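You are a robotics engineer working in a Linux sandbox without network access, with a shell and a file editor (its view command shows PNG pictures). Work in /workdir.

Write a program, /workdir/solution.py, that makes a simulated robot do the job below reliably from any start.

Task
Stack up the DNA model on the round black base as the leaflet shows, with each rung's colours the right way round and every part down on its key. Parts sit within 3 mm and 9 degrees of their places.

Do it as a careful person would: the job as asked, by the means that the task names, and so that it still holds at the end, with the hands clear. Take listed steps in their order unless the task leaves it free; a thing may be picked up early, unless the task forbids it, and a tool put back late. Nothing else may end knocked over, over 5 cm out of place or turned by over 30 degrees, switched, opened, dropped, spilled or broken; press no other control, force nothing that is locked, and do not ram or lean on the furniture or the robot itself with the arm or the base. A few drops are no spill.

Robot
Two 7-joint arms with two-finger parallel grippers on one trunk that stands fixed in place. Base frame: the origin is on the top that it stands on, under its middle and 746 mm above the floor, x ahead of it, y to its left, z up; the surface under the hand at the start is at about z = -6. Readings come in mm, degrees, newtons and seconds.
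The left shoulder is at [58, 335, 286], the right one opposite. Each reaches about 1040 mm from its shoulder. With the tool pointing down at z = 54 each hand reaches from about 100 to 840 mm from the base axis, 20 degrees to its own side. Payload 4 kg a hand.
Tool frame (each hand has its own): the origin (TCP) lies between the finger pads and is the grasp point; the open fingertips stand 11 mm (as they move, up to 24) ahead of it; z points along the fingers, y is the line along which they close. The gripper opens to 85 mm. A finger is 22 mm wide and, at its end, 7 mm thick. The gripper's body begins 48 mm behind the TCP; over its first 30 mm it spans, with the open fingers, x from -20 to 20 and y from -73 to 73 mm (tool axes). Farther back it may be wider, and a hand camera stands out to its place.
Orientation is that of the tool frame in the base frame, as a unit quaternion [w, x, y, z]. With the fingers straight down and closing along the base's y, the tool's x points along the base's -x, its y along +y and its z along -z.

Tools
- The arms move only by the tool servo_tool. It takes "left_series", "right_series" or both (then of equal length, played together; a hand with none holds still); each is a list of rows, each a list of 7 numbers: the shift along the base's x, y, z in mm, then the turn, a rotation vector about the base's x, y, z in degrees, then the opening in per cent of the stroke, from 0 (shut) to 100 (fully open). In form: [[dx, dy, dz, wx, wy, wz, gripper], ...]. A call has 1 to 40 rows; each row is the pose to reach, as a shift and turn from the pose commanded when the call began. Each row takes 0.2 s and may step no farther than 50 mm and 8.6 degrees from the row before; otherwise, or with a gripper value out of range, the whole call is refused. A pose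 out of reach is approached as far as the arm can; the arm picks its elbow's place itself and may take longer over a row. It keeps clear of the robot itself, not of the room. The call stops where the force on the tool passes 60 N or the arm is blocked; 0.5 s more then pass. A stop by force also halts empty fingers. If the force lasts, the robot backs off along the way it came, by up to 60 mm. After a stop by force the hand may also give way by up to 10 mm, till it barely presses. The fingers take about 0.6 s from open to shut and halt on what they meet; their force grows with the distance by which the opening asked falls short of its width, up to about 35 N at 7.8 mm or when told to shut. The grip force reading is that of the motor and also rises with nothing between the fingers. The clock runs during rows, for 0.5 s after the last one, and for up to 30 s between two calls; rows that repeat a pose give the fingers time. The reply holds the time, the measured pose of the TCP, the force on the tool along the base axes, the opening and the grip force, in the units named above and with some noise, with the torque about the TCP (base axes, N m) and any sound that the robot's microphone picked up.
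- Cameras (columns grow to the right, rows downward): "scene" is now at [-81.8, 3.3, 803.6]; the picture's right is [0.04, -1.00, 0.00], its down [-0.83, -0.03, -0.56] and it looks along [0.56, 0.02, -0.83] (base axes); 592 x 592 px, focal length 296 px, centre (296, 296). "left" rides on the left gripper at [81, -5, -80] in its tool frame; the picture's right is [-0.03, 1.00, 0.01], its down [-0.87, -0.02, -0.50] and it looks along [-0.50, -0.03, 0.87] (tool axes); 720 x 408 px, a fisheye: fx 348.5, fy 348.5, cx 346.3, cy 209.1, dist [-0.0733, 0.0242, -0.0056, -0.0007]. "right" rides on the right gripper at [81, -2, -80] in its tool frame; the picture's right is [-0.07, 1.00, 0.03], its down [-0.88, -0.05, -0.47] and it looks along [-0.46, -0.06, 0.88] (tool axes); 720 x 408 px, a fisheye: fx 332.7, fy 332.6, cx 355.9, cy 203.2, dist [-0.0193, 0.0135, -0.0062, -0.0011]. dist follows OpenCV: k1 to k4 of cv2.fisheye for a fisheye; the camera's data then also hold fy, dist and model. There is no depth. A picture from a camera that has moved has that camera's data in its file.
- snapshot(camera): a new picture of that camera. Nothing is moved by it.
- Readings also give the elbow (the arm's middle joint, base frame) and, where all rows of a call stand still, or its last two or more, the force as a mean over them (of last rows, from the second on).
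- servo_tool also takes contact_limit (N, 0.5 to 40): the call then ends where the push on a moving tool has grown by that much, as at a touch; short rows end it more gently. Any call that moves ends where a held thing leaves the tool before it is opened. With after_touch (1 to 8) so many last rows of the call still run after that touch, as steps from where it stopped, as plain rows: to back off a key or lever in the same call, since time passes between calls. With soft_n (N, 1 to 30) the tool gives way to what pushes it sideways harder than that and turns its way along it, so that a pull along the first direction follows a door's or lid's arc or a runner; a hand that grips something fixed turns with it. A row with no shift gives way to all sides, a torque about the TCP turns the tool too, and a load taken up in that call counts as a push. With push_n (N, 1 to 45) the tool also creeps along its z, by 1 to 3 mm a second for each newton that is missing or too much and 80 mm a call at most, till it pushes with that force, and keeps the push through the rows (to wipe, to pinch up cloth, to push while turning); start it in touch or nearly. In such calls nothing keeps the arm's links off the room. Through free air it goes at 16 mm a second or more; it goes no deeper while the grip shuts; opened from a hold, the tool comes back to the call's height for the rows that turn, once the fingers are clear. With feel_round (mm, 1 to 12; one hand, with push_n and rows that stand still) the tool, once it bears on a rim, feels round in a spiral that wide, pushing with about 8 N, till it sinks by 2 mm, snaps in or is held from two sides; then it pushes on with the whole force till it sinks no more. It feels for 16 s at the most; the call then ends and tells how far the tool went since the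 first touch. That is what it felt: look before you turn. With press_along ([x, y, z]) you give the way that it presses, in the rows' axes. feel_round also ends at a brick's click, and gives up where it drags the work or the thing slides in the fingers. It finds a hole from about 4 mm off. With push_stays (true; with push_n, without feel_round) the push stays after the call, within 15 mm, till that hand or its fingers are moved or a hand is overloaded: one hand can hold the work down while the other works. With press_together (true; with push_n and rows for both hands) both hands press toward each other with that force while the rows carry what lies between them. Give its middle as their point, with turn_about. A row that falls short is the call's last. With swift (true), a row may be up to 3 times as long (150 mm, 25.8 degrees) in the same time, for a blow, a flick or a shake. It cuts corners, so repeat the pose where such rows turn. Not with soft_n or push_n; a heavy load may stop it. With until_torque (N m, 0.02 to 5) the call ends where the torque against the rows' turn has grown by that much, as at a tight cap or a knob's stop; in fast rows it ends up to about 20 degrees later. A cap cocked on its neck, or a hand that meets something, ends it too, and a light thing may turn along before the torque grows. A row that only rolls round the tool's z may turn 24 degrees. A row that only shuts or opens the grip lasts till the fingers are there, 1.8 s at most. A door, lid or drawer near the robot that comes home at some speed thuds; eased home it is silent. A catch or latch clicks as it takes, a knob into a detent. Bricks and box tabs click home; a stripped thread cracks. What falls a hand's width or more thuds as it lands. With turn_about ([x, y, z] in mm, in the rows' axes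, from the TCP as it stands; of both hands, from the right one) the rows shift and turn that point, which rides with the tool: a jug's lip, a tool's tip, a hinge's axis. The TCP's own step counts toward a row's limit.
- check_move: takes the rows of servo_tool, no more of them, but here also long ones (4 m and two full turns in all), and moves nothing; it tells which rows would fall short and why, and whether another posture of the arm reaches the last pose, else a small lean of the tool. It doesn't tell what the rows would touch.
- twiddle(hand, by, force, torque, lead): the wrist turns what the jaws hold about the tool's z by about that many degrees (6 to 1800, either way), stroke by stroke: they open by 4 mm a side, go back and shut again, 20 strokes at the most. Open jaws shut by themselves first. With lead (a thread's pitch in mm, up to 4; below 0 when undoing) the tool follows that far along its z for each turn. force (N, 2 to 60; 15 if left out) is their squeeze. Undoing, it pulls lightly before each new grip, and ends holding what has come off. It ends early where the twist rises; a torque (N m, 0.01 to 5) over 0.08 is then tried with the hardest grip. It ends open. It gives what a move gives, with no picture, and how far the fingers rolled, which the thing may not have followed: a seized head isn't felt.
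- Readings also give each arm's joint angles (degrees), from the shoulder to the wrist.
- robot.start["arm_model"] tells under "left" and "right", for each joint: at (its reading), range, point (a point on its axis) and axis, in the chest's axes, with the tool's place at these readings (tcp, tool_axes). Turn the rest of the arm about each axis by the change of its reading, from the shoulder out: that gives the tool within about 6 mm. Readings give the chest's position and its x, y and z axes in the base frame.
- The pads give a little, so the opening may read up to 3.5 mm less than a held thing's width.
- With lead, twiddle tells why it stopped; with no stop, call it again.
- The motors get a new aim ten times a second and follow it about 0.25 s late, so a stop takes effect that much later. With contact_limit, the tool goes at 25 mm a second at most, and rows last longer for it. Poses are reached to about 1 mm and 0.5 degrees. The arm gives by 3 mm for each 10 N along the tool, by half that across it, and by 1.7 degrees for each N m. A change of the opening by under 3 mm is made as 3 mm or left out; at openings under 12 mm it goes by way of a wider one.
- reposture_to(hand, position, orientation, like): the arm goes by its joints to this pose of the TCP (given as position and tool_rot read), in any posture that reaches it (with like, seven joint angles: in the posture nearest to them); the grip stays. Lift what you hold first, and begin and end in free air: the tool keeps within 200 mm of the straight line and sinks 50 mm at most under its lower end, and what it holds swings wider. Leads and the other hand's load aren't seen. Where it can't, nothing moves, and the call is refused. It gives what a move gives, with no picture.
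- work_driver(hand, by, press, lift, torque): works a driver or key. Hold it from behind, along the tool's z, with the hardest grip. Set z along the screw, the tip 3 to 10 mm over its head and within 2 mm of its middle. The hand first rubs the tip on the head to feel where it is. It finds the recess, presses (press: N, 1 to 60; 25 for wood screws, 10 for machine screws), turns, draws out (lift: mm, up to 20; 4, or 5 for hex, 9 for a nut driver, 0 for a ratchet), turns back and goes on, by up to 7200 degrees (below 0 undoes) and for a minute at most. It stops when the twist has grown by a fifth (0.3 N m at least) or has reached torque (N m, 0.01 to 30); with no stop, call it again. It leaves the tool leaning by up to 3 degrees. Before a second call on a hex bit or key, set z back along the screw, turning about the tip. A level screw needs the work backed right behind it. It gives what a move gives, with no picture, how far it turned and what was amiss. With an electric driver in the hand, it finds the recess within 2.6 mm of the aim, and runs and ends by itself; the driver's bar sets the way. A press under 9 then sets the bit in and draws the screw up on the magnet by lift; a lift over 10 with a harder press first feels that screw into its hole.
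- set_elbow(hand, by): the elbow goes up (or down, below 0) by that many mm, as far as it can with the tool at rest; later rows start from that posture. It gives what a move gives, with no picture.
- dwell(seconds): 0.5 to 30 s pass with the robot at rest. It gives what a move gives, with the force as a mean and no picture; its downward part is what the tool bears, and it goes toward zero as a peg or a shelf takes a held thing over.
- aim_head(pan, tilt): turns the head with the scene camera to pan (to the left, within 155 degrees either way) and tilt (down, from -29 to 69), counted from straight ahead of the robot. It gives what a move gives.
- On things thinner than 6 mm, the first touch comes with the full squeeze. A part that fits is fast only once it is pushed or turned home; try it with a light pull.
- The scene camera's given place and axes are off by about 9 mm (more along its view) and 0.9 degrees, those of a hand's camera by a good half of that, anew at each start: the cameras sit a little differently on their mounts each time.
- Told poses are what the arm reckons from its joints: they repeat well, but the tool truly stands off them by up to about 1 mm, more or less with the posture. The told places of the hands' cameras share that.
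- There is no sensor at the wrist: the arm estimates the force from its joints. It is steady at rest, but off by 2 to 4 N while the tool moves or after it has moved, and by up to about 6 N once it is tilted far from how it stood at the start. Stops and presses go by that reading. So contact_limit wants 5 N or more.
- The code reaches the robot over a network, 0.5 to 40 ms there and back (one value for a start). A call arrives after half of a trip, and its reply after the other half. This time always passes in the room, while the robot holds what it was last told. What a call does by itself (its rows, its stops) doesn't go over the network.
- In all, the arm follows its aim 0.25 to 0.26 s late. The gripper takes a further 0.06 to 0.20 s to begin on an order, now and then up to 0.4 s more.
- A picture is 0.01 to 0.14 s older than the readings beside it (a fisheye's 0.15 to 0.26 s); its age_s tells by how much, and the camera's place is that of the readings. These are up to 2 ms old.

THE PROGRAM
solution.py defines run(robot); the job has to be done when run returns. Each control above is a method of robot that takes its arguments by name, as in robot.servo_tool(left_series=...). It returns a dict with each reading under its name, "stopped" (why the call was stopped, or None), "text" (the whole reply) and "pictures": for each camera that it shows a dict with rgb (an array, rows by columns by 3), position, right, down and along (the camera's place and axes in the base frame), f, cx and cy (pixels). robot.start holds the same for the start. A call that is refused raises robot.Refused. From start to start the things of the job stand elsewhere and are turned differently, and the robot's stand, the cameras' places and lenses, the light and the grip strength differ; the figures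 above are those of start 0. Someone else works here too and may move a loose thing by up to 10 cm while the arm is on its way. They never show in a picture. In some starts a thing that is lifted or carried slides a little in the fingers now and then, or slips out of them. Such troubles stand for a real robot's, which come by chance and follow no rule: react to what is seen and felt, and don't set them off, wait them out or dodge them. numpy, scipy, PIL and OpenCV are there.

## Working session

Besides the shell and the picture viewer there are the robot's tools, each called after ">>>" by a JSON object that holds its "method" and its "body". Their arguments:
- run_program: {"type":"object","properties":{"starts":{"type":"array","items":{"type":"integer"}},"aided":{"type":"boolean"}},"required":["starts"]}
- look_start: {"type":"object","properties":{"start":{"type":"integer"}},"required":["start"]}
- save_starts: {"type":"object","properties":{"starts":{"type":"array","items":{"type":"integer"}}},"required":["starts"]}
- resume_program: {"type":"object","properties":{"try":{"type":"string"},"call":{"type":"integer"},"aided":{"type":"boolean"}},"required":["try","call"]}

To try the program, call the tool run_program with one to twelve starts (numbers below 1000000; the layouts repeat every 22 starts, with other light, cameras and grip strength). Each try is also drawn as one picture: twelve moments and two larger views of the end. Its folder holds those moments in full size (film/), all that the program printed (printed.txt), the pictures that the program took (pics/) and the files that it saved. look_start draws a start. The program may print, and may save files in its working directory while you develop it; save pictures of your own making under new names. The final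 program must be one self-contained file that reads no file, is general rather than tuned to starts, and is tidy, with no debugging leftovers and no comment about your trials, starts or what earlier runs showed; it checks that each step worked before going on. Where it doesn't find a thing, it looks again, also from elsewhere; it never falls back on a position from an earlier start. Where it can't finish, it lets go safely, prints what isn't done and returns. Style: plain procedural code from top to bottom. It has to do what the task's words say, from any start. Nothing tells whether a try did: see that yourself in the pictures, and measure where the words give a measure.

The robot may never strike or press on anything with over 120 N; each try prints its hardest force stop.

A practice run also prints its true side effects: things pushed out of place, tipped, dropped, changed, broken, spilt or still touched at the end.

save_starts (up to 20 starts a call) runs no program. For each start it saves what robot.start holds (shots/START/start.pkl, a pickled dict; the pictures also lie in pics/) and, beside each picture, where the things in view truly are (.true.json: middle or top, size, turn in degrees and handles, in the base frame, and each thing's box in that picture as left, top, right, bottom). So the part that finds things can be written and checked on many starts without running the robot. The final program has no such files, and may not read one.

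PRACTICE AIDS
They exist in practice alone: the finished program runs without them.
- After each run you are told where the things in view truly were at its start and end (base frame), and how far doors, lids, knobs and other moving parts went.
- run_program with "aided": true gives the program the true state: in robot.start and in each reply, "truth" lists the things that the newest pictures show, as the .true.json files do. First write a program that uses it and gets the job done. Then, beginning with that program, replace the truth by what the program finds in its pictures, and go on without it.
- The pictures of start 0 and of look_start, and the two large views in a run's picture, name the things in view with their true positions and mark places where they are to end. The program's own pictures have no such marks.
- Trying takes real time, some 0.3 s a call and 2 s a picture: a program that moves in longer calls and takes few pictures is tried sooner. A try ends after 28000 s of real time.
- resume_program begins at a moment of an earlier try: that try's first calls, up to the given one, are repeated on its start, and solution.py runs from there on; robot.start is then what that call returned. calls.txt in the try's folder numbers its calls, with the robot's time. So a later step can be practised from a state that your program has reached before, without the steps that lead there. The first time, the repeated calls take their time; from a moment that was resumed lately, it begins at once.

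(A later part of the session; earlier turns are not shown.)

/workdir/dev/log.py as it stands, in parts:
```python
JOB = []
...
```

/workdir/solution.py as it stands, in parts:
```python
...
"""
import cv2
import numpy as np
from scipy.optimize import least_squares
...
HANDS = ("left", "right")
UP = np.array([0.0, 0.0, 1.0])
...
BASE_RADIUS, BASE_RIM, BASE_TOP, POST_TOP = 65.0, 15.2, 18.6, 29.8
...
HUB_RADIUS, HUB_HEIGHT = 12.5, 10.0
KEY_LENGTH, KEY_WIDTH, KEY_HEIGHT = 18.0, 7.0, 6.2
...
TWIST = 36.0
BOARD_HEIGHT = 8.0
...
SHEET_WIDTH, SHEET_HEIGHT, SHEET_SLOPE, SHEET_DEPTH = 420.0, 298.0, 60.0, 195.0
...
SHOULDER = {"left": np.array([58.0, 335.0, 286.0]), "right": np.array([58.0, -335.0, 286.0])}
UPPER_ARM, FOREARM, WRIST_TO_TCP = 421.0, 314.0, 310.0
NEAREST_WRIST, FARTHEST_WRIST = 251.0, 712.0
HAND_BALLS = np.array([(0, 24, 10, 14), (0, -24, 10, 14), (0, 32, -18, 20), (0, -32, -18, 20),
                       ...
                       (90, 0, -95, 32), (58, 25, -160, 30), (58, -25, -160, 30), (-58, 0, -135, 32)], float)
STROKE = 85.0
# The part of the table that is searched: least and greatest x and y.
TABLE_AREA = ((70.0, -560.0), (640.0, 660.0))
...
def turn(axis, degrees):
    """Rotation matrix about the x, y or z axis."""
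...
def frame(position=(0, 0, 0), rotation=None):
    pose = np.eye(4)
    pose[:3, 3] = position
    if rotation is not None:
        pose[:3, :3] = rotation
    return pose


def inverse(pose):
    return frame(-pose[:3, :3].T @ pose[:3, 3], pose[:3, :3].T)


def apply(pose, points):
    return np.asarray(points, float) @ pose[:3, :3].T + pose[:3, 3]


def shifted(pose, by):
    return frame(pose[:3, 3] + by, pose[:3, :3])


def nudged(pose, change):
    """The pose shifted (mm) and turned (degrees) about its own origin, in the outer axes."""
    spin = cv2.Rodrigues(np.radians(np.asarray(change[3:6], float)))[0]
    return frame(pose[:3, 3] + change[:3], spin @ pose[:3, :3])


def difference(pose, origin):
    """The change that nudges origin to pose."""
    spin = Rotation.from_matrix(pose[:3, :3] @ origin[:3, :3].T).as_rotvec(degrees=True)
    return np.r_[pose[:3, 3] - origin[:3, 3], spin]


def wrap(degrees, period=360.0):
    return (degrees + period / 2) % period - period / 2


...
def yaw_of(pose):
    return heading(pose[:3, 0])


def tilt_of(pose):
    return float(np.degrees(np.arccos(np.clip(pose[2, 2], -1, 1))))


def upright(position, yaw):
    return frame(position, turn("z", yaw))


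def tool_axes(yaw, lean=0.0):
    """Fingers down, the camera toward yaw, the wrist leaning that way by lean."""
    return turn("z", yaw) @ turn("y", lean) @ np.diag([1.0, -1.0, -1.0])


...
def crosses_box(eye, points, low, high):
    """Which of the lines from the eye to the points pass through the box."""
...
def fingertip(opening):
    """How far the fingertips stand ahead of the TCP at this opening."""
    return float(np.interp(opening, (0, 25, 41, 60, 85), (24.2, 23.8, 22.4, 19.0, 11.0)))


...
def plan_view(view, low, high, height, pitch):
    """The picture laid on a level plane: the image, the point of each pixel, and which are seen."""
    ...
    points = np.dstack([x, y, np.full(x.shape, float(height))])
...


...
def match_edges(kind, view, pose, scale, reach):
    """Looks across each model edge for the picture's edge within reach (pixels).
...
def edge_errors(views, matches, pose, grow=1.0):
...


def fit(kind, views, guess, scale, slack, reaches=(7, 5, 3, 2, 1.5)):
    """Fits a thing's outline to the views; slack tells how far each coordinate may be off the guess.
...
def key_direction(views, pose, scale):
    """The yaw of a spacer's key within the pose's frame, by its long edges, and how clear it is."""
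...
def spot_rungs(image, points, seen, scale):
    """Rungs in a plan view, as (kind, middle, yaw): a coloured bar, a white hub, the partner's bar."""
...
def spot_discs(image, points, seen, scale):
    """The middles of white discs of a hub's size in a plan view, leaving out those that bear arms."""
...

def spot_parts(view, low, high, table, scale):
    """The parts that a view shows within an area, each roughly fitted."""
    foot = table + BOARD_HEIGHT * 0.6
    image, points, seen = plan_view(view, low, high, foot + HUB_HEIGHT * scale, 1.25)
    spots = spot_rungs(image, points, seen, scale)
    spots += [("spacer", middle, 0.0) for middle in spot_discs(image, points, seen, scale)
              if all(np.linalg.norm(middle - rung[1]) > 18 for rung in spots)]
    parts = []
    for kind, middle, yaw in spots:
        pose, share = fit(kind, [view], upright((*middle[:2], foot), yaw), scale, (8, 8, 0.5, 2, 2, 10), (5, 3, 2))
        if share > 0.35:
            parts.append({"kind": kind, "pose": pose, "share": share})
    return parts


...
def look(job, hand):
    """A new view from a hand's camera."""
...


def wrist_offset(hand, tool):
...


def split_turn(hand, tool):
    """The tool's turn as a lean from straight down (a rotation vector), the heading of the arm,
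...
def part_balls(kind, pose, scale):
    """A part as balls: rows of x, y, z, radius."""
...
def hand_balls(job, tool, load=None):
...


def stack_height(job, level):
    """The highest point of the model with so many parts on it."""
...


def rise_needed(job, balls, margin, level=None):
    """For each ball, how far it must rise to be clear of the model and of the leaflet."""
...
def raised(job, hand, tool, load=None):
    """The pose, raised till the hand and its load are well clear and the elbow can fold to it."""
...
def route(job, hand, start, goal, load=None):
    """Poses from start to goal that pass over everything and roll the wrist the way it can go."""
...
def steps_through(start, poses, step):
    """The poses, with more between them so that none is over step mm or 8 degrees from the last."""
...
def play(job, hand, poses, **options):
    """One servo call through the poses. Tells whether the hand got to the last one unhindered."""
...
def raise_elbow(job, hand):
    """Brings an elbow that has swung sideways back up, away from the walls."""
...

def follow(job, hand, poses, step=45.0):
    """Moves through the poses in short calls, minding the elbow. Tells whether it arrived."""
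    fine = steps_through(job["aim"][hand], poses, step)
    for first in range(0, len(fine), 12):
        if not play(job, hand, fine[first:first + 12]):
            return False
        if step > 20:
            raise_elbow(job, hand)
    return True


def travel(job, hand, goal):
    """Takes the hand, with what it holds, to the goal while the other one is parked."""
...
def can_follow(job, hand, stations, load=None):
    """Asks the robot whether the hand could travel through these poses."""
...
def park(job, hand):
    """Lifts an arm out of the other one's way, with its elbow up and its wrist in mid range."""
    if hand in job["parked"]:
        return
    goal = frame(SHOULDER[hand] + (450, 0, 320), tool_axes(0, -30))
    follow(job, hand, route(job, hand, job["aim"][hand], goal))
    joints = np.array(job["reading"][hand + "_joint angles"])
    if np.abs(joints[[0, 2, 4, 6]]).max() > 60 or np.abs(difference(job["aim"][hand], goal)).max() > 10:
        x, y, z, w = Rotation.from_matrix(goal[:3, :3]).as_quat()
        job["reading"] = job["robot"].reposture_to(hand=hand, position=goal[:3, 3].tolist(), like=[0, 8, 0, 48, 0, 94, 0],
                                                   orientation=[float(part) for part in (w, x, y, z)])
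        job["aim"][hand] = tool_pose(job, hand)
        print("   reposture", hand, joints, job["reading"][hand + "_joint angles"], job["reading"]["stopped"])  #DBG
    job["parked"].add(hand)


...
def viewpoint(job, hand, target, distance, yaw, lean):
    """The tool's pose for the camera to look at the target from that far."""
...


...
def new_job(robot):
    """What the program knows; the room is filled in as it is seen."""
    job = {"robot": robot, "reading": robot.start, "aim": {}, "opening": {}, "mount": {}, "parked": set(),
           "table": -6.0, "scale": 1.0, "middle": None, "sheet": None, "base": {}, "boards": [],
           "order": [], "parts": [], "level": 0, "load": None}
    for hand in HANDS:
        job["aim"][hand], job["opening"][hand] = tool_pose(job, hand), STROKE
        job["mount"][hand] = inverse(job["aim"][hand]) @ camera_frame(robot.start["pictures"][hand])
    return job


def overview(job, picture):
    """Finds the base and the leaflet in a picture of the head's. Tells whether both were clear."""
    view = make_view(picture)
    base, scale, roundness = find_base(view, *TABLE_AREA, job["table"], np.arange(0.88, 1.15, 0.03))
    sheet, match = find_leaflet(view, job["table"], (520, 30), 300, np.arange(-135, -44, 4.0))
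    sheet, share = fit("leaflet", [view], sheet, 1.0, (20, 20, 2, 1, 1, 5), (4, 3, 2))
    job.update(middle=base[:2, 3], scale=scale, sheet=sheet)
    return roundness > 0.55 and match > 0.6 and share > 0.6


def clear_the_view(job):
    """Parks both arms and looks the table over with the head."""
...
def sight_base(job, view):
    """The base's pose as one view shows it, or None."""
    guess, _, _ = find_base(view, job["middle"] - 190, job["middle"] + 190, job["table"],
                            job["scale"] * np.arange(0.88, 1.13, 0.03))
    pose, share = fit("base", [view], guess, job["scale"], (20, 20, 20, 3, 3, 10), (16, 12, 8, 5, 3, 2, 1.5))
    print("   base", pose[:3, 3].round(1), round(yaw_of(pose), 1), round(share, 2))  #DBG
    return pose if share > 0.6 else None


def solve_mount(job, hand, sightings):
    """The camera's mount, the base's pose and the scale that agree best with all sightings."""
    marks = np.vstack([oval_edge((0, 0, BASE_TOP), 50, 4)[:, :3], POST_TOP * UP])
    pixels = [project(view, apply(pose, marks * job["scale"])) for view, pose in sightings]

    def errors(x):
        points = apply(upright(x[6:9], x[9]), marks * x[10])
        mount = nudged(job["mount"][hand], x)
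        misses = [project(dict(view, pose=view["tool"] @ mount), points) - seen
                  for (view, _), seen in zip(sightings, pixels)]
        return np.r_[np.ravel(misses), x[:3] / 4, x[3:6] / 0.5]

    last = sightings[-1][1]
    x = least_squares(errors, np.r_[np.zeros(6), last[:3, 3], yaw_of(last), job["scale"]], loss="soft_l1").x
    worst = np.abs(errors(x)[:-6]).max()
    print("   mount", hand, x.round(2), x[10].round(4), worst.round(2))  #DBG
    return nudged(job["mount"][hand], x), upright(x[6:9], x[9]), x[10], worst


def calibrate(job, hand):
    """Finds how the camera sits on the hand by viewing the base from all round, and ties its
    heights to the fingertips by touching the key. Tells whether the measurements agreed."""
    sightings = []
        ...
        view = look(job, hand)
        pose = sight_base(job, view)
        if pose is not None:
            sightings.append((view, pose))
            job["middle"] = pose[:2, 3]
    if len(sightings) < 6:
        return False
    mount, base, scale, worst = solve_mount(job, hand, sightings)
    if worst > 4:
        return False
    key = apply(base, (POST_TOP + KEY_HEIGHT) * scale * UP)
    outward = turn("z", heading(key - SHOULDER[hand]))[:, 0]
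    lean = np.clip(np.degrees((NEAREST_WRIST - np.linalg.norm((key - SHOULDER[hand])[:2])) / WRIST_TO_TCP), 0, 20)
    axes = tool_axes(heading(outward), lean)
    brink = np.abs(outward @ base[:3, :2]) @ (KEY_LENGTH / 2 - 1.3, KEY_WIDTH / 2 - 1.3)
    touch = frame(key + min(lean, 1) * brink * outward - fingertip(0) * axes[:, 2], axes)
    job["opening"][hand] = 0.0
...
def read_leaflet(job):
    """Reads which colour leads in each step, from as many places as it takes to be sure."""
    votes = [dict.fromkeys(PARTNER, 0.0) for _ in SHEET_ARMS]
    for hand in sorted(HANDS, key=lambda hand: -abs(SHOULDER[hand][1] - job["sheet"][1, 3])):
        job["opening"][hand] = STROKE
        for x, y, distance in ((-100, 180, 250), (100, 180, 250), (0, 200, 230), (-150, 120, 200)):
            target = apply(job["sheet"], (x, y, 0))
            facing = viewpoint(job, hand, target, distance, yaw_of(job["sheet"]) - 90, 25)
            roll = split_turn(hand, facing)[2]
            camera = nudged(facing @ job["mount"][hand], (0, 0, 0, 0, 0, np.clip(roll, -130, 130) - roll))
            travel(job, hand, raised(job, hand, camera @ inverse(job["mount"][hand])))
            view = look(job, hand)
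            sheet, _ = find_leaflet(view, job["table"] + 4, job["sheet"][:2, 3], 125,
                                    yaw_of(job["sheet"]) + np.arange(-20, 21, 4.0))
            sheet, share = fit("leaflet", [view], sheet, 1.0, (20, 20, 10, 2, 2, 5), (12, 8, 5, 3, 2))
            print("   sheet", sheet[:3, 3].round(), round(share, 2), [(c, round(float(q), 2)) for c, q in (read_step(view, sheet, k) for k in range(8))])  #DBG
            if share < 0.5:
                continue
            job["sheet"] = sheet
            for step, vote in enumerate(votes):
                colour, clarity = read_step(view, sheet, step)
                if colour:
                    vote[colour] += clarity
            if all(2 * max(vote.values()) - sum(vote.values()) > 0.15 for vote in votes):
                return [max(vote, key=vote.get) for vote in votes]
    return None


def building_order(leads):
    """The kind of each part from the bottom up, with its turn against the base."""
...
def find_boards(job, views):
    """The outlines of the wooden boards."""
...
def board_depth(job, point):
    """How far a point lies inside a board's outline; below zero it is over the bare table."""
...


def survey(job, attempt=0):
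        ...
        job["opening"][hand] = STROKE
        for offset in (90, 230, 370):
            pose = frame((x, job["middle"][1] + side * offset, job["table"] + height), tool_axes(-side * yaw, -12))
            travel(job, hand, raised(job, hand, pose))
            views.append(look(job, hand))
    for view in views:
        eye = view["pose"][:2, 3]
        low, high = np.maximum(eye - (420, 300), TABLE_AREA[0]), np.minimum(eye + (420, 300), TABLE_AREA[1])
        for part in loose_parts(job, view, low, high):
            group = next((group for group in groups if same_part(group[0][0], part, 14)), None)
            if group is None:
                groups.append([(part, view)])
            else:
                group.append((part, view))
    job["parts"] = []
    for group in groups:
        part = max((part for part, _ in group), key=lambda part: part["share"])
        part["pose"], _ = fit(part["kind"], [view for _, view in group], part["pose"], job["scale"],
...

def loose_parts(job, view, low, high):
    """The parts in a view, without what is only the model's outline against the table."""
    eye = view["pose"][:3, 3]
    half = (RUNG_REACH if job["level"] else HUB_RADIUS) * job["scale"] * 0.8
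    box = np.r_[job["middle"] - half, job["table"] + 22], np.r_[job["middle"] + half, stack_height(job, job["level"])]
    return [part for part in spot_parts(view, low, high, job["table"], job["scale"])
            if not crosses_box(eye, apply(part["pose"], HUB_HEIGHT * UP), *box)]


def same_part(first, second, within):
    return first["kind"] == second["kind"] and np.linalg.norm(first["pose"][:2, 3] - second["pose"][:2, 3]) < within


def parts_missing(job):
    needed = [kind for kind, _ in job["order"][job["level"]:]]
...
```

```bash
cd /workdir && python3 - <<'EOF'
import re
def sub(path, old, new):
    s=open(path).read(); assert s.count(old)==1,(path,old,s.count(old)); open(path,'w').write(s.replace(old,new))
def func(path, name, new):
    s=open(path).read(); m=re.search(r'^def %s\(.*?(?=^def |^# ----|\Z)'%name,s,re.S|re.M); assert m,name
    end = '\n\n\n' if m.end()<len(s) else '\n'
    open(path,'w').write(s[:m.start()]+(new.strip('\n')+end if new else '')+s[m.end():])
import inspect
open('ed.py','w').write('''import re
def sub(path, old, new):
    s=open(path).read(); assert s.count(old)==1,(path,old,s.count(old)); open(path,'w').write(s.replace(old,new))
def func(path, name, new):
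    s=open(path).read(); m=re.search(r'^def %s\\(.*?(?=^def |^# ----|\\Z)'%name,s,re.S|re.M); assert m,name
    end = '\\n\\n\\n' if m.end()<len(s) else '\\n'
    open(path,'w').write(s[:m.start()]+(new.strip('\\n')+end if new else '')+s[m.end():])
A,B,C,D,E,F,G=['src/'+n+'.py' for n in 'a_head b_geom c_vision d_motion e_survey f_plan g_task'.split()]
''')
EOF
cat > build.sh <<'EOF'
#!/bin/bash
# build.sh [dev file ...] | build.sh final
cd /workdir
if [ "$1" = final ]; then cat src/[a-z]_*.py | grep -v '#DBG$' > solution.py; else cat src/[a-z]_*.py "$@" dev/log.py > solution.py; fi
python3 -c "import ast;ast.parse(open('solution.py').read())" && wc -l solution.py
EOF
chmod +x build.sh
python3 - <<'EOF'
from ed import *
func(C,'spot_parts','''
def measure(kind, views, guess, scale, slack=(8, 8, 5, 8, 8, 10)):
    """Fits a part that may also lie tilted or higher than guessed. Gives its pose and share."""
    best = fit(kind, views, guess, scale, slack)
    top = shifted(np.eye(4), HUB_HEIGHT * scale * UP)
    tilt = 24 if kind == "spacer" else 10
    for way in range(0, 360, 60):
        if best[1] < 0.8:
            lean = np.r_[0, 0, 0, tilt * turn("z", way)[:, 0]]
            start = nudged(upright((guess @ top)[:3, 3], yaw_of(guess)), lean) @ inverse(top)
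            best = max(best, fit(kind, views, start, scale, slack, (5, 3, 2, 1.5)), key=lambda found: found[1])
    return best


def with_key(kind, views, pose, scale):
    """The pose, for a spacer turned onto its key."""
    if kind != "spacer":
        return pose
    return pose @ upright((0, 0, 0), wrap(key_direction(views, pose, scale)[0], 180))


def spot_parts(view, low, high, foot, scale):
    """The parts that a view shows within an area at about this height, each roughly fitted."""
    image, points, seen = plan_view(view, low, high, foot + HUB_HEIGHT * scale, 1.25)
    spots = spot_rungs(image, points, seen, scale)
    spots += [("spacer", middle, 0.0) for middle in spot_discs(image, points, seen, scale)
              if all(np.linalg.norm(middle - rung[1]) > 18 for rung in spots)]
    parts = []
    for kind, middle, yaw in spots:
        pose, share = fit(kind, [view], upright((*middle[:2], foot), yaw), scale, (8, 8, 1, 8, 8, 10), (5, 3, 2))
        if share > 0.62:
            parts.append({"kind": kind, "pose": pose, "share": share})
    return parts
''')
func(D,'follow','''
def follow(job, hand, poses, step=45.0):
    """Moves through the poses in short calls, minding the elbow, and settles. Tells whether it arrived."""
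    fine = steps_through(job["aim"][hand], poses, step)
    for first in range(0, len(fine), 12):
        rest = [] if fine[first + 12:] else fine[-1:] * 2
        if not play(job, hand, fine[first:first + 12] + rest):
            return False
        if step > 20:
            raise_elbow(job, hand)
    return True
''')
sub(D,'''    goal = frame(SHOULDER[hand] + (450, 0, 320), tool_axes(0, -30))
    follow(job, hand, route(job, hand, job["aim"][hand], goal))
    joints = np.array(job["reading"][hand + "_joint angles"])
    if np.abs(joints[[0, 2, 4, 6]]).max() > 60 or np.abs(difference(job["aim"][hand], goal)).max() > 10:
''','''    goal = frame(SHOULDER[hand] + (500, 0, 280), tool_axes(0, -25))
    follow(job, hand, route(job, hand, job["aim"][hand], goal))
    joints = np.array(job["reading"][hand + "_joint angles"])
    if np.abs(joints[[0, 2, 4, 6]]).max() > 60 or np.abs(difference(job["aim"][hand], goal)).max() > 10:
        goal = shifted(goal, -30 * UP)
''')
sub(D,'like=[0, 8, 0, 48, 0, 94, 0]','like=[0, 10, 0, 55, 0, 90, 0]')
sub(E,'''"order": [], "parts": [], "level": 0, "load": None}''','''"order": [], "parts": [], "level": 0, "load": None, "failures": []}''')
func(E,'solve_mount','''
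def solve_mount(job, hand, sightings):
    """The camera's mount, the base's pose and the scale that agree best with all sightings.

    The arm may stand a little off its told pose in each; the last value is the most that it does.
    """
    matches = [match_edges("base", view, pose, job["scale"], 2) for view, pose in sightings]
    weight = 2 * np.sqrt(np.concatenate([match[3] for match in matches]))

    def errors(x):
        mount, strays = nudged(job["mount"][hand], x), x[11:].reshape(-1, 6)
        views = [dict(view, pose=nudged(view["tool"], stray) @ mount) for (view, _), stray in zip(sightings, strays)]
        misses = edge_errors(views, matches, upright(x[6:9], x[9]), x[10] / job["scale"])
        return np.r_[misses * weight, x[:3] / 5, x[3:6] / 0.6, np.ravel(strays / np.repeat((0.4, 0.1), 3))]

    last = sightings[-1][1]
    guess = np.r_[np.zeros(6), last[:3, 3], yaw_of(last), job["scale"], np.zeros(6 * len(sightings))]
    x = least_squares(errors, guess, x_scale="jac", max_nfev=10).x
    x = least_squares(errors, x, x_scale="jac", loss="soft_l1", max_nfev=20).x
    print("   mount", hand, x[:10].round(2), x[10].round(4), np.abs(x[11:]).max().round(2))  #DBG
    return nudged(job["mount"][hand], x), upright(x[6:9], x[9]), x[10], np.abs(x[11:]).max()
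''')
sub(E,'if worst > 4:','if worst > 2.5:')
sub(E,'''    print("   base", pose[:3, 3].round(1), round(yaw_of(pose), 1), round(share, 2))  #DBG
''','''    if share < 0.8: print("   base", pose[:3, 3].round(1), round(yaw_of(pose), 1), round(share, 2))  #DBG
''')
sub(E,'''            travel(job, hand, raised(job, hand, camera @ inverse(job["mount"][hand])))
            view''','''            tool = raised(job, hand, camera @ inverse(job["mount"][hand]))
            if np.linalg.norm(wrist_offset(hand, tool)) > FARTHEST_WRIST - 20:
                continue
            travel(job, hand, tool)
            view''')
func(E,'survey','''
def survey(job, least_rows=1):
    """Maps the loose parts with both hands' cameras, from further places while any is missing."""
    views, sightings = [], []
    for row, (x, yaw, lean) in enumerate(((270, 85, -15), (200, 0, 0), (410, 40, -10))):
        for hand in sorted(HANDS, key=lambda hand: hand in job["parked"]):
            side = np.sign(SHOULDER[hand][1])
            job["opening"][hand] = STROKE
            for offset in (70, 175, 280, 385):
                target = np.array([x, job["alcove"] + side * offset, job["table"]])
                travel(job, hand, viewpoint(job, hand, target, 290, -side * yaw, lean))
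                views.append(look(job, hand))
                low, high = np.maximum(target[:2] - 300, TABLE_AREA[0]), np.minimum(target[:2] + 300, TABLE_AREA[1])
                sightings += [(part, views[-1]) for part in loose_parts(job, views[-1], low, high)]
        job["parts"] = merged(job, sightings)
        if len(job["boards"]) < 2:
            job["boards"] = find_boards(job, views)
        print("   survey", row, len(job["parts"]), parts_missing(job))  #DBG
        if row + 1 >= least_rows and not parts_missing(job):
            return


def merged(job, sightings):
    """One part for each group of sightings; a white disc on a rung is that rung's hub."""
    groups, parts = [], []
    for part, view in sorted(sightings, key=lambda sighting: (sighting[0]["kind"] == "spacer", -sighting[0]["share"])):
        group = next((group for group in groups if same_part(group[0][0], part, 16)), None)
        if group is None:
            groups.append([(part, view)])
        else:
            group.append((part, view))
    for group in groups:
        kind, pose = group[0][0]["kind"], group[0][0]["pose"]
        views = sorted((view for _, view in group), key=lambda view: apart(view["pose"], pose))[:3]
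        pose, _ = fit(kind, views, pose, job["scale"], (8, 8, 4, 5, 5, 10), (5, 3, 2, 1.5))
        if kind != "spacer" or all(apart(other["pose"], pose) > 18 for other in parts):
            parts.append({"kind": kind, "pose": levelled(pose, 8)})
    return parts
''')
func(E,'loose_parts','''
def loose_parts(job, view, low, high):
    """The parts in a view, without what the model and the leaflet's print only make look like one."""
    eye = view["pose"][:3, 3]
    half = HUB_RADIUS * job["scale"] + 2
    model = np.r_[job["middle"] - half, job["table"]], np.r_[job["middle"] + half, stack_height(job, job["level"])]
    to_sheet, face = inverse(job["sheet"]), ((-SHEET_WIDTH / 2, 0, -5), (SHEET_WIDTH / 2, SHEET_HEIGHT, 5))
    parts = []
    for part in spot_parts(view, low, high, job["table"] + 0.6 * BOARD_HEIGHT, job["scale"]):
        top = apply(part["pose"], HUB_HEIGHT * UP)
        if not crosses_box(eye, top, *model) and not crosses_box(apply(to_sheet, eye), apply(to_sheet, top), *face):
            parts.append(part)
    return parts
''')
func(E,'same_part','''
def same_part(first, second, within):
    return first["kind"] == second["kind"] and apart(first["pose"], second["pose"]) < within
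''')
sub(E,'job.update(middle=base[:2, 3], scale=scale, sheet=sheet)','job.update(middle=base[:2, 3], alcove=base[1, 3], scale=scale, sheet=sheet)')
sub(E,'"middle": None, "sheet": None,','"middle": None, "alcove": None, "sheet": None,')
sub(B,'''def tool_axes(''','''def levelled(pose, within):
    """The pose set upright, unless it is tilted by more than within."""
    return upright(pose[:3, 3], yaw_of(pose)) if tilt_of(pose) < within else pose


def apart(first, second):
    """The level distance between two poses."""
    return float(np.linalg.norm(first[:2, 3] - second[:2, 3]))


def tool_axes(''')
EOF
cat > src/f_plan.py <<'EOF'


# ---------------------------------------------------------------- planning

def grip_size(job, by_key):
    return (KEY_WIDTH if by_key else 2 * HUB_RADIUS) * job["scale"]


def place_of(job, hand, level):
    """Where the part of this level belongs, going by the base alone."""
    height = (POST_TOP + HUB_HEIGHT * level) * job["scale"]
    return job["base"][hand] @ upright(height * UP, job["order"][level][1])


def strain(job, hand, tool):
    """How awkward a pose is for the arm; infinite where it is out of reach or too near the room."""
    reach = np.linalg.norm(wrist_offset(hand, tool))
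    if not NEAREST_WRIST <= reach <= FARTHEST_WRIST:
        return np.inf
    roll = abs(split_turn(hand, tool)[2])
    balls = hand_balls(job, tool)[2:]
    sideways = np.max(np.abs(balls[:, 1] - job["alcove"]) + balls[:, 3])
    pillar = np.min(np.linalg.norm(balls[:, None, :2] - PILLARS[:, :2], axis=2) - PILLARS[:, 2] - balls[:, 3:])
    if roll > 150 or sideways > ALCOVE_HALF_WIDTH or pillar < 0:
        return np.inf
    excess = (roll - 90, 275 - reach, reach - 650, sideways - ALCOVE_HALF_WIDTH + 50, 30 - pillar)
    return float(np.maximum(excess, 0) @ (0.3, 0.4, 0.3, 0.3, 0.5))


def finger_gap(tool, opening, balls):
    """The least distance from the open fingers to the balls."""
    local = apply(inverse(tool), balls[:, :3])
    local[:, 1] = np.abs(local[:, 1]) - opening / 2
    local[:, 2] -= fingertip(opening)
    gaps = [np.linalg.norm(local - np.clip(local, low, high), axis=1) - balls[:, 3] for low, high in FINGER_BOXES]
    return float(np.min(gaps, initial=100))


def hand_gap(job, tool, balls):
    """The least distance from the hand's body and camera to the balls and the boards."""
    own = hand_balls(job, tool)[6:]
    gaps = np.linalg.norm(own[:, None, :3] - balls[:, :3], axis=2) - own[:, 3:] - balls[:, 3]
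    return float(np.min(gaps, initial=np.min(own[:, 2] - own[:, 3]) - job["table"] - BOARD_HEIGHT))


def grasp_on(job, pose, spin, lean, by_key):
    """The tool's pose in the frame of a part, how much of the part's height the pads then cover,
    and how far the fingertips stay from a board that stands higher than they do."""
    axes, size = tool_axes(spin, lean), grip_size(job, by_key)
    toward_corner = np.clip(lean / 5, -5, 5)
    least, top = (HUB_HEIGHT + 0.8, HUB_HEIGHT + KEY_HEIGHT) if by_key else (1.8, HUB_HEIGHT)
    height = least * job["scale"] + (11 - abs(toward_corner)) * np.sin(np.radians(abs(lean)))
    grasp = frame(height * UP - axes @ (toward_corner, 0, fingertip(size)), axes)
    half = size / 2 + FINGER_ROOM
    tips = apply(pose @ grasp, [(x, side * y, fingertip(size)) for x in (-11, 0, 11) for y in (half, half + 7)
                                for side in (-1, 1)])
    shortfalls = job["table"] + BOARD_HEIGHT - tips[:, 2]
    margin, lift = 100.0, 0.0
    for tip, shortfall in zip(tips, shortfalls):
        if shortfall > 1.5:
            depth = board_depth(job, tip)
            margin, lift = min(margin, max(-depth, 0)), max(lift, shortfall + 1 if depth > 0 else 0)
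    return shifted(grasp, lift * UP), top * job["scale"] - height - lift, margin


def ways_to_take(job, part, level):
    """The grasps that reach a part with so many parts on the model, each with its cost."""
    pose, scale = part["pose"], job["scale"]
    others = np.vstack([np.zeros((0, 4))] + [part_balls(other["kind"], other["pose"], scale)
                                             for other in job["parts"] if other is not part])
    if part["kind"] == "spacer":
        grips = [(spin, False, 0) for spin in range(0, 360, 15)] + [(0, True, 60), (180, True, 60)]
    else:
        grips = [(way + skew, False, abs(skew)) for way in (0, 180) for skew in (-16, -8, 0, 8, 16)]
        grips += [(TWIST, True, 60), (TWIST + 180, True, 60)]
    ways = []
    for leans in ((0, -6, 6, -12, 12), (-18, 18, -24, 24, -30, 30)):
        for lean, (spin, by_key, cost) in product(leans, grips):
            grasp, cover, margin = grasp_on(job, pose, spin, lean, by_key)
            tool = pose @ grasp
            gap = min(finger_gap(tool, grip_size(job, by_key) + 2 * FINGER_ROOM, others), hand_gap(job, tool, others))
            if cover < 3 or gap < 0.5 or rise_needed(job, hand_balls(job, tool)[2:], 4, level).max() > 0:
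                continue
            cost += 2 * abs(lean) + 4 * max(7 - gap, 0) + 4 * max(7 - cover, 0) ** 2 + 5 * max(6 - margin, 0)
            for failed in job["failures"]:
                if apart(failed, tool) < 25:
                    cost += 20 + 150 * (abs(failed[:3, 1] @ tool[:3, 1]) > 0.94)
            for hand in HANDS:
                total = cost + strain(job, hand, tool) + 6 * (hand in job["parked"])
                if total < np.inf:
                    ways.append({"part": part, "hand": hand, "grasp": grasp, "by_key": by_key, "cost": total,
                                 "firm": cover > 5.5 and abs(lean) <= 12 and not by_key and tilt_of(pose) < 1})
        if sum(way["cost"] < 50 for way in ways) > 8:
            break
    return ways


def direct_plans(job, ways, level):
    """Those of the grasps with which the part can go straight to its place at this level."""
    plans = []
    for way in ways:
        for spin in (0, 180) if way["part"]["kind"] == "spacer" else (0,):
            goal = place_of(job, way["hand"], level) @ upright((0, 0, 0), spin)
            cost = way["cost"] + strain(job, way["hand"], goal @ way["grasp"]) if way["firm"] else np.inf
            if cost < np.inf:
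                plans.append(dict(way, goal=goal, cost=cost, direct=True))
    return plans


def free_places(job, part):
    """Poses in which the part would lie flat and clear of everything else."""
    others = np.vstack([np.full((1, 4), -1e4)] + [part_balls(other["kind"], other["pose"], job["scale"])
                                                  for other in job["parts"] if other is not part])
    yaws = range(0, 360, 45)
    places = []
    for x, y, yaw in product(range(190, 480, 25), range(-350, 351, 25), yaws):
        place = upright((x, job["alcove"] + y, job["table"]), yaw)
        balls = part_balls(part["kind"], place, job["scale"])
        if np.linalg.norm(place[:2, 3] - job["middle"]) < 150 * job["scale"] or rise_needed(job, balls, 25).max() > 0:
            continue
        depths = np.array([board_depth(job, ball) for ball in balls])
        gaps = np.linalg.norm(balls[:, None, :2] - others[:, :2], axis=2) - others[:, 3] - balls[:, 3:]
        if (depths.min() > 18 or (depths.max() < -18 and depths[0] < -38)) and gaps.min() > 10 and gaps[0].min() > 25:
            places.append(shifted(place, BOARD_HEIGHT * (depths[0] > 0) * UP))
    return places


def detour_plans(job, ways):
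    """Plans that lay the part down somewhere from where it can then go straight to its place."""
    if not ways:
        return []
    part = ways[0]["part"]
    level = job["level"] + [kind for kind, _ in job["order"][job["level"]:]].index(part["kind"])
    places, plans = free_places(job, part), []
    for way in sorted(ways, key=lambda way: way["cost"])[:6]:
        costs = [strain(job, way["hand"], place @ way["grasp"]) + 0.05 * apart(place, part["pose"])
                 + handiness(job, place, level) for place in places]
        for index in np.argsort(costs):
            balls = hand_balls(job, places[index] @ way["grasp"])
            if costs[index] < np.inf and rise_needed(job, balls, 10).max() <= 0:
                plans.append(dict(way, goal=places[index], cost=100 + way["cost"] + costs[index], direct=False))
                break
    return plans


def handiness(job, place, level):
    """The least strain of taking a part upright from this place to that level."""
    least = np.inf
    for hand, spin in product(HANDS, (0, 180)):
        grasp = frame(25 * UP, tool_axes(spin))
        if rise_needed(job, hand_balls(job, place @ grasp), 8, len(job["order"])).max() <= 0:
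            least = min(least, strain(job, hand, place @ grasp) + strain(job, hand, place_of(job, hand, level) @ grasp))
    return least


def first_workable(job, plans):
    """The cheapest plan that the arm can follow, or None."""
    refused = []
    for plan in sorted(plans, key=lambda plan: plan["cost"]):
        hand, pick = plan["hand"], plan["part"]["pose"] @ plan["grasp"]
        if any(hand == other and np.abs(difference(pick, tool)).max() < 10 for other, tool in refused):
            continue
        if can_follow(job, hand, [pick, plan["goal"] @ plan["grasp"]]):
            return plan
        refused.append((hand, pick))
        if len(refused) > 12:
            break
    return None


def plan_transfer(job, parts, direct=True):
    """The best way to bring one of these parts to the model, by way of a clear place if need be."""
    ways = [ways_to_take(job, part, job["level"]) for part in parts]
    for way in sum(ways, []):
        way["cost"] += 0.3 * min(np.linalg.norm(way["part"]["pose"][:2, 3] - job["middle"]) - 170, 0)
    plan = first_workable(job, direct_plans(job, sum(ways, []), job["level"])) if direct else None
    if plan is not None and plan["cost"] < 150:
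        return plan
    for some in sorted(ways, key=lambda some: min((way["cost"] for way in some), default=np.inf)):
        detour = first_workable(job, detour_plans(job, some))
        if detour is not None:
            return detour if plan is None or detour["cost"] < plan["cost"] else plan
    return plan


def soon_blocked(job):
    """The loose parts that can be taken now, but not once the model has grown."""
    near = [part for part in job["parts"] if np.linalg.norm(part["pose"][:2, 3] - job["middle"]) < 170]
    needed = [kind for kind, _ in job["order"][job["level"] + 1:]]
    return [part for part in near if part["kind"] in needed
            and not ways_to_take(job, part, job["level"] + 2) and ways_to_take(job, part, job["level"])]
EOF
python3 - <<'EOF'
from ed import *
sub(A,'import cv2\n','from itertools import product\n\nimport cv2\n')
sub(A,'STROKE = 85.0\n','''# A finger as boxes (least and greatest corner), measured from the inner edge of its tip.
FINGER_BOXES = (((-11, 0, -12), (11, 8, 0)), ((-11.5, 0, -37), (11.5, 14, -8)), ((-19, 0, -72), (19, 42, -37)))
STROKE, FINGER_ROOM = 85.0, 4.5
# The robot's mast and the arms' feet (x, y, radius), and how far aside of the work a hand may go.
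PILLARS = np.array([(35.0, 0.0, 55.0), (60.0, 330.0, 52.0), (60.0, -330.0, 52.0)])
ALCOVE_HALF_WIDTH = 520.0
''')
sub(A,'UPPER_ARM, FOREARM, WRIST_TO_TCP = 421.0, 314.0, 310.0\nNEAREST_WRIST, FARTHEST_WRIST = 251.0, 712.0','WRIST_TO_TCP, NEAREST_WRIST, FARTHEST_WRIST = 310.0, 251.0, 712.0')
EOF
cat > dev/front.py <<'EOF'
np.set_printoptions(suppress=True,linewidth=200)
def run(robot):
    job = new_job(robot); JOB.append(job)
    print(clear_the_view(job), job["middle"], job["scale"])
    for hand in HANDS:
        print(calibrate(job, hand))
    leads = read_leaflet(job); print(leads)
    job["order"] = building_order(leads)
    survey(job)
    print([b.round().tolist() for b in job["boards"]])
    look(job, "left")
    print("END", len(job["parts"]), parts_missing(job), leads == "green yellow blue red red yellow green blue".split())
EOF
./build.sh dev/front.py
```

```text
1262 solution.py
```

>>> {"method": "run_program", "body": {"starts": [1,8,14,19], "aided": true}}

```text
start 1: the program ran to its end; ended at 146 s after 83 calls; force stops 0; side effects: none; picture: runs/008_start1/film.png
truly, at the start (base frame, mm): green and red rung middle [306.0, 275.0, 9.0], turned -14.0 degrees; helix spacer middle [148.0, -88.0, 7.0], turned 154.0 degrees; yellow and blue rung middle [282.0, -213.0, 9.0], turned -11.0 degrees; helix spacer middle [364.0, -259.0, 0.0], turned 27.0 degrees; yellow and blue rung middle [280.0, 221.0, 9.0], turned 169.0 degrees; helix spacer middle [177.0, -345.0, 0.0], turned 119.0 degrees; green and red rung middle [298.0, 149.0, 9.0], turned -166.0 degrees; helix spacer middle [176.0, -185.0, 7.0], turned 116.0 degrees; green and red rung middle [316.0, -348.0, 2.0], turned 26.0 degrees; helix spacer middle [184.0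, 334.0, 7.0], turned 59.0 degrees; yellow and blue rung middle [273.0, -157.0, 9.0], turned -1.0 degrees; helix spacer middle [225.0, 337.0, 7.0], turned -176.0 degrees; green and red rung middle [276.0, -100.0, 9.0], turned 174.0 degrees; helix spacer middle [192.0, 235.0, 7.0], turned 171.0 degrees; yellow and blue rung middle [351.0, 381.0, 2.0], turned 150.0 degrees; helix leaflet middle [507.0, -62.0, 124.0], turned -92.0 degrees
truly, at the end (base frame, mm): green and red rung middle [306.0, 275.0, 9.0], turned -14.0 degrees; helix spacer middle [148.0, -88.0, 7.0], turned 154.0 degrees; yellow and blue rung middle [282.0, -213.0, 9.0], turned -11.0 degrees; helix spacer middle [364.0, -259.0, 0.0], turned 27.0 degrees; yellow and blue rung middle [280.0, 221.0, 9.0], turned 169.0 degrees; helix spacer middle [177.0, -345.0, 0.0], turned 119.0 degrees; green and red rung middle [298.0, 149.0, 9.0], turned -166.0 degrees; helix spacer middle [176.0, -185.0, 7.0], turned 116.0 degrees; green and red rung middle [316.0, -348.0, 2.0], turned 26.0 degrees; helix spacer middle [184.0, 334.0, 7.0], turned 59.0 degrees; yellow and blue rung middle [273.0, -157.0, 9.0], turned -1.0 degrees; helix spacer middle [225.0, 337.0, 7.0], turned -176.0 degrees; green and red rung middle [276.0, -100.0, 9.0], turned 174.0 degrees; helix spacer middle [192.0, 235.0, 7.0], turned 171.0 degrees; yellow and blue rung middle [351.0, 381.0, 2.0], turned 150.0 degrees; right helix board middle [235.0, -190.0, -5.0], turned -89.0 degrees
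                                                                                                                                                                                                                                                                                                                                                                                                                                                                                                                                                                                                                                                                                                                                                                                                                                                                                                                                                                                                                                                                                                                                                                                                                                                                                                                                                                                                                                                                                                                                                                                                                                                                                                                                                                                                                                                                                                                                                                                                                                                                                                                                                                                                                                                                                                                                                                                                                                                                                                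                                                                                                  .

start 8: the program ran to its end; ended at 139 s after 82 calls; force stops 0; side effects: none; picture: runs/008_start8/film.png
truly, at the start (base frame, mm): green and red rung middle [367.0, -205.0, 11.0], turned -1.0 degrees; helix spacer middle [249.0, -60.0, 6.0], turned 178.0 degrees; yellow and blue rung middle [375.0, 354.0, 11.0], turned -10.0 degrees; helix spacer middle [230.0, 318.0, 9.0], turned -150.0 degrees; yellow and blue rung middle [375.0, -139.0, 11.0], turned 170.0 degrees; helix spacer middle [269.0, 238.0, 9.0], turned -26.0 degrees; green and red rung middle [332.0, -280.0, 11.0], turned 0.0 degrees; helix spacer middle [459.0, -147.0, 1.0], turned -141.0 degrees; green and red rung middle [346.0, -328.0, 7.0], turned -139.0 degrees; helix spacer middle [245.0, -95.0, 9.0], turned 93.0 degrees; yellow and blue rung middle [356.0, 310.0, 11.0], turned -10.0 degrees; helix spacer middle [468.0, 203.0, 1.0], turned -103.0 degrees; green and red rung middle [367.0, 253.0, 11.0], turned -19.0 degrees; helix spacer middle [248.0, -273.0, 9.0], turned -64.0 degrees; yellow and blue rung middle [455.0, 416.0, 4.0], turned 2.0 degrees; right helix board middle [316.0, 282.0, -3.0], turned -92.0 degrees
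truly, at the end (base frame, mm): green and red rung middle [367.0, -205.0, 11.0], turned -1.0 degrees; helix spacer middle [249.0, -60.0, 6.0], turned 178.0 degrees; yellow and blue rung middle [375.0, 354.0, 11.0], turned -10.0 degrees; helix spacer middle [230.0, 318.0, 9.0], turned -150.0 degrees; yellow and blue rung middle [375.0, -139.0, 11.0], turned 170.0 degrees; helix spacer middle [269.0, 238.0, 9.0], turned -26.0 degrees; green and red rung middle [332.0, -280.0, 11.0], turned 0.0 degrees; helix spacer middle [459.0, -147.0, 1.0], turned -141.0 degrees; green and red rung middle [346.0, -328.0, 7.0], turned -139.0 degrees; helix spacer middle [245.0, -95.0, 9.0], turned 93.0 degrees; yellow and blue rung middle [356.0, 310.0, 11.0], turned -10.0 degrees; helix spacer middle [468.0, 203.0, 1.0], turned -103.0 degrees; green and red rung middle [367.0, 253.0, 11.0], turned -19.0 degrees; helix spacer middle [248.0, -273.0, 9.0], turned -64.0 degrees; yellow and blue rung middle [455.0, 416.0, 4.0], turned 2.0 degrees; right helix board middle [316.0, 282.0, -3.0], turned -92.0 degrees
                                                                                                                                                                                                                                                                                                                                                                                                                                                                                                                                                                                                                                                                                                                                                                                                                                                                                                                                                                                                                                                                                                                                                                                                                                                                                                                                     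                                                                                                                                                                                                                                                                                                                                                                                                                                                                                                                                                                                                                                                                                                                                                                                                                                                                                                                                                                                                                                                                                                                                                                                                                                                             .

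start 14: the program ran to its end; ended at 128 s after 78 calls; force stops 0; side effects: none; picture: runs/008_start14/film.png
truly, at the start (base frame, mm): green and red rung middle [302.0, 346.0, 14.0], turned -5.0 degrees; helix spacer middle [127.0, -15.0, 3.0], turned 52.0 degrees; yellow and blue rung middle [274.0, -86.0, 14.0], turned 176.0 degrees; helix spacer middle [196.0, -65.0, 11.0], turned -108.0 degrees; yellow and blue rung middle [282.0, 217.0, 14.0], turned -2.0 degrees; helix spacer middle [171.0, -153.0, 11.0], turned -82.0 degrees; green and red rung middle [287.0, 280.0, 14.0], turned 158.0 degrees; helix spacer middle [155.0, -244.0, 8.0], turned -95.0 degrees; green and red rung middle [278.0, -139.0, 14.0], turned 179.0 degrees; helix spacer middle [224.0, 418.0, 11.0], turned 50.0 degrees; yellow and blue rung middle [256.0, -220.0, 14.0], turned -170.0 degrees; helix spacer middle [184.0, 338.0, 11.0], turned -149.0 degrees; green and red rung middle [292.0, -22.0, 14.0], turned -24.0 degrees; helix spacer middle [205.0, 287.0, 11.0], turned -78.0 degrees; yellow and blue rung middle [343.0, 449.0, 10.0], turned 39.0 degrees; helix leaflet middle [588.0, 113.0, 127.0], turned -87.0 degrees
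truly, at the end (base frame, mm): green and red rung middle [302.0, 346.0, 14.0], turned -5.0 degrees; helix spacer middle [127.0, -15.0, 3.0], turned 52.0 degrees; yellow and blue rung middle [274.0, -86.0, 14.0], turned 176.0 degrees; helix spacer middle [196.0, -65.0, 11.0], turned -108.0 degrees; yellow and blue rung middle [282.0, 217.0, 14.0], turned -2.0 degrees; helix spacer middle [171.0, -153.0, 11.0], turned -82.0 degrees; green and red rung middle [287.0, 280.0, 14.0], turned 158.0 degrees; helix spacer middle [155.0, -244.0, 8.0], turned -95.0 degrees; green and red rung middle [278.0, -139.0, 14.0], turned 179.0 degrees; helix spacer middle [224.0, 418.0, 11.0], turned 50.0 degrees; yellow and blue rung middle [256.0, -220.0, 14.0], turned -170.0 degrees; helix spacer middle [184.0, 338.0, 11.0], turned -149.0 degrees; green and red rung middle [292.0, -22.0, 14.0], turned -24.0 degrees; helix spacer middle [205.0, 287.0, 11.0], turned -78.0 degrees; yellow and blue rung middle [343.0, 449.0, 10.0], turned 39.0 degrees; left helix board middle [255.0, 315.0, -1.0], turned -95.0 degrees
                                                                                                                                                                                                                                                                                                                                                                                                                                                                                                                                                                                                                                                                                                                                                                                                                                                                                                                                                                                                                                                                                                                                                                                                                                                                                                                                 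                                                                                                                                                                                                                                                                                                                                                                                                                                                                                                                                                                                                                                                                                                                                                                                                                                                                                                                                                                                                                                                                                                                                                                                                                                                                 .

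start 19: the program ran to its end; ended at 128 s after 77 calls; force stops 0; side effects: none; picture: runs/008_start19/film.png
truly, at the start (base frame, mm): green and red rung middle [316.0, 379.0, 13.0], turned 177.0 degrees; helix spacer middle [201.0, 46.0, 10.0], turned -44.0 degrees; yellow and blue rung middle [306.0, 440.0, 13.0], turned -173.0 degrees; helix spacer middle [204.0, -25.0, 10.0], turned -58.0 degrees; yellow and blue rung middle [334.0, 37.0, 13.0], turned -180.0 degrees; helix spacer middle [229.0, -95.0, 10.0], turned -107.0 degrees; green and red rung middle [332.0, 298.0, 13.0], turned 2.0 degrees; helix spacer middle [202.0, -202.0, 6.0], turned 23.0 degrees; green and red rung middle [361.0, -186.0, 11.0], turned -25.0 degrees; helix spacer middle [169.0, 469.0, 10.0], turned -11.0 degrees; yellow and blue rung middle [316.0, -92.0, 13.0], turned 180.0 degrees; helix spacer middle [225.0, 411.0, 10.0], turned -133.0 degrees; green and red rung middle [322.0, -17.0, 13.0], turned 180.0 degrees; helix spacer middle [204.0, 373.0, 10.0], turned -84.0 degrees; yellow and blue rung middle [281.0, 502.0, 13.0], turned -6.0 degrees; right helix board middle [277.0, -63.0, -3.0], turned -86.0 degrees
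truly, at the end (base frame, mm): green and red rung middle [316.0, 379.0, 13.0], turned 177.0 degrees; helix spacer middle [201.0, 46.0, 10.0], turned -44.0 degrees; yellow and blue rung middle [306.0, 440.0, 13.0], turned -173.0 degrees; helix spacer middle [204.0, -25.0, 10.0], turned -58.0 degrees; yellow and blue rung middle [334.0, 37.0, 13.0], turned -180.0 degrees; helix spacer middle [229.0, -95.0, 10.0], turned -107.0 degrees; green and red rung middle [332.0, 298.0, 13.0], turned 2.0 degrees; helix spacer middle [202.0, -202.0, 6.0], turned 23.0 degrees; green and red rung middle [361.0, -186.0, 11.0], turned -25.0 degrees; helix spacer middle [169.0, 469.0, 10.0], turned -11.0 degrees; yellow and blue rung middle [316.0, -92.0, 13.0], turned 180.0 degrees; helix spacer middle [225.0, 411.0, 10.0], turned -133.0 degrees; green and red rung middle [322.0, -17.0, 13.0], turned 180.0 degrees; helix spacer middle [204.0, 373.0, 10.0], turned -84.0 degrees; yellow and blue rung middle [281.0, 502.0, 13.0], turned -6.0 degrees; left helix board middle [274.0, 403.0, -3.0], turned -80.0 degrees
                                                                                                                                                                                                                                                                                                                                                                                                                                                                                                                                                                                                                                                                                                                                                                                                                                                                                                                                                                                                                                                                                                                                                                                                                                                                                                                                  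                                                                                                                                                                                                                                                                                                                                                                                                                                                                                                                                                                                                                                                                                                                                                                                                                                                                                                                                                                                                                                                                                                                                                                                                                                                                .
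```

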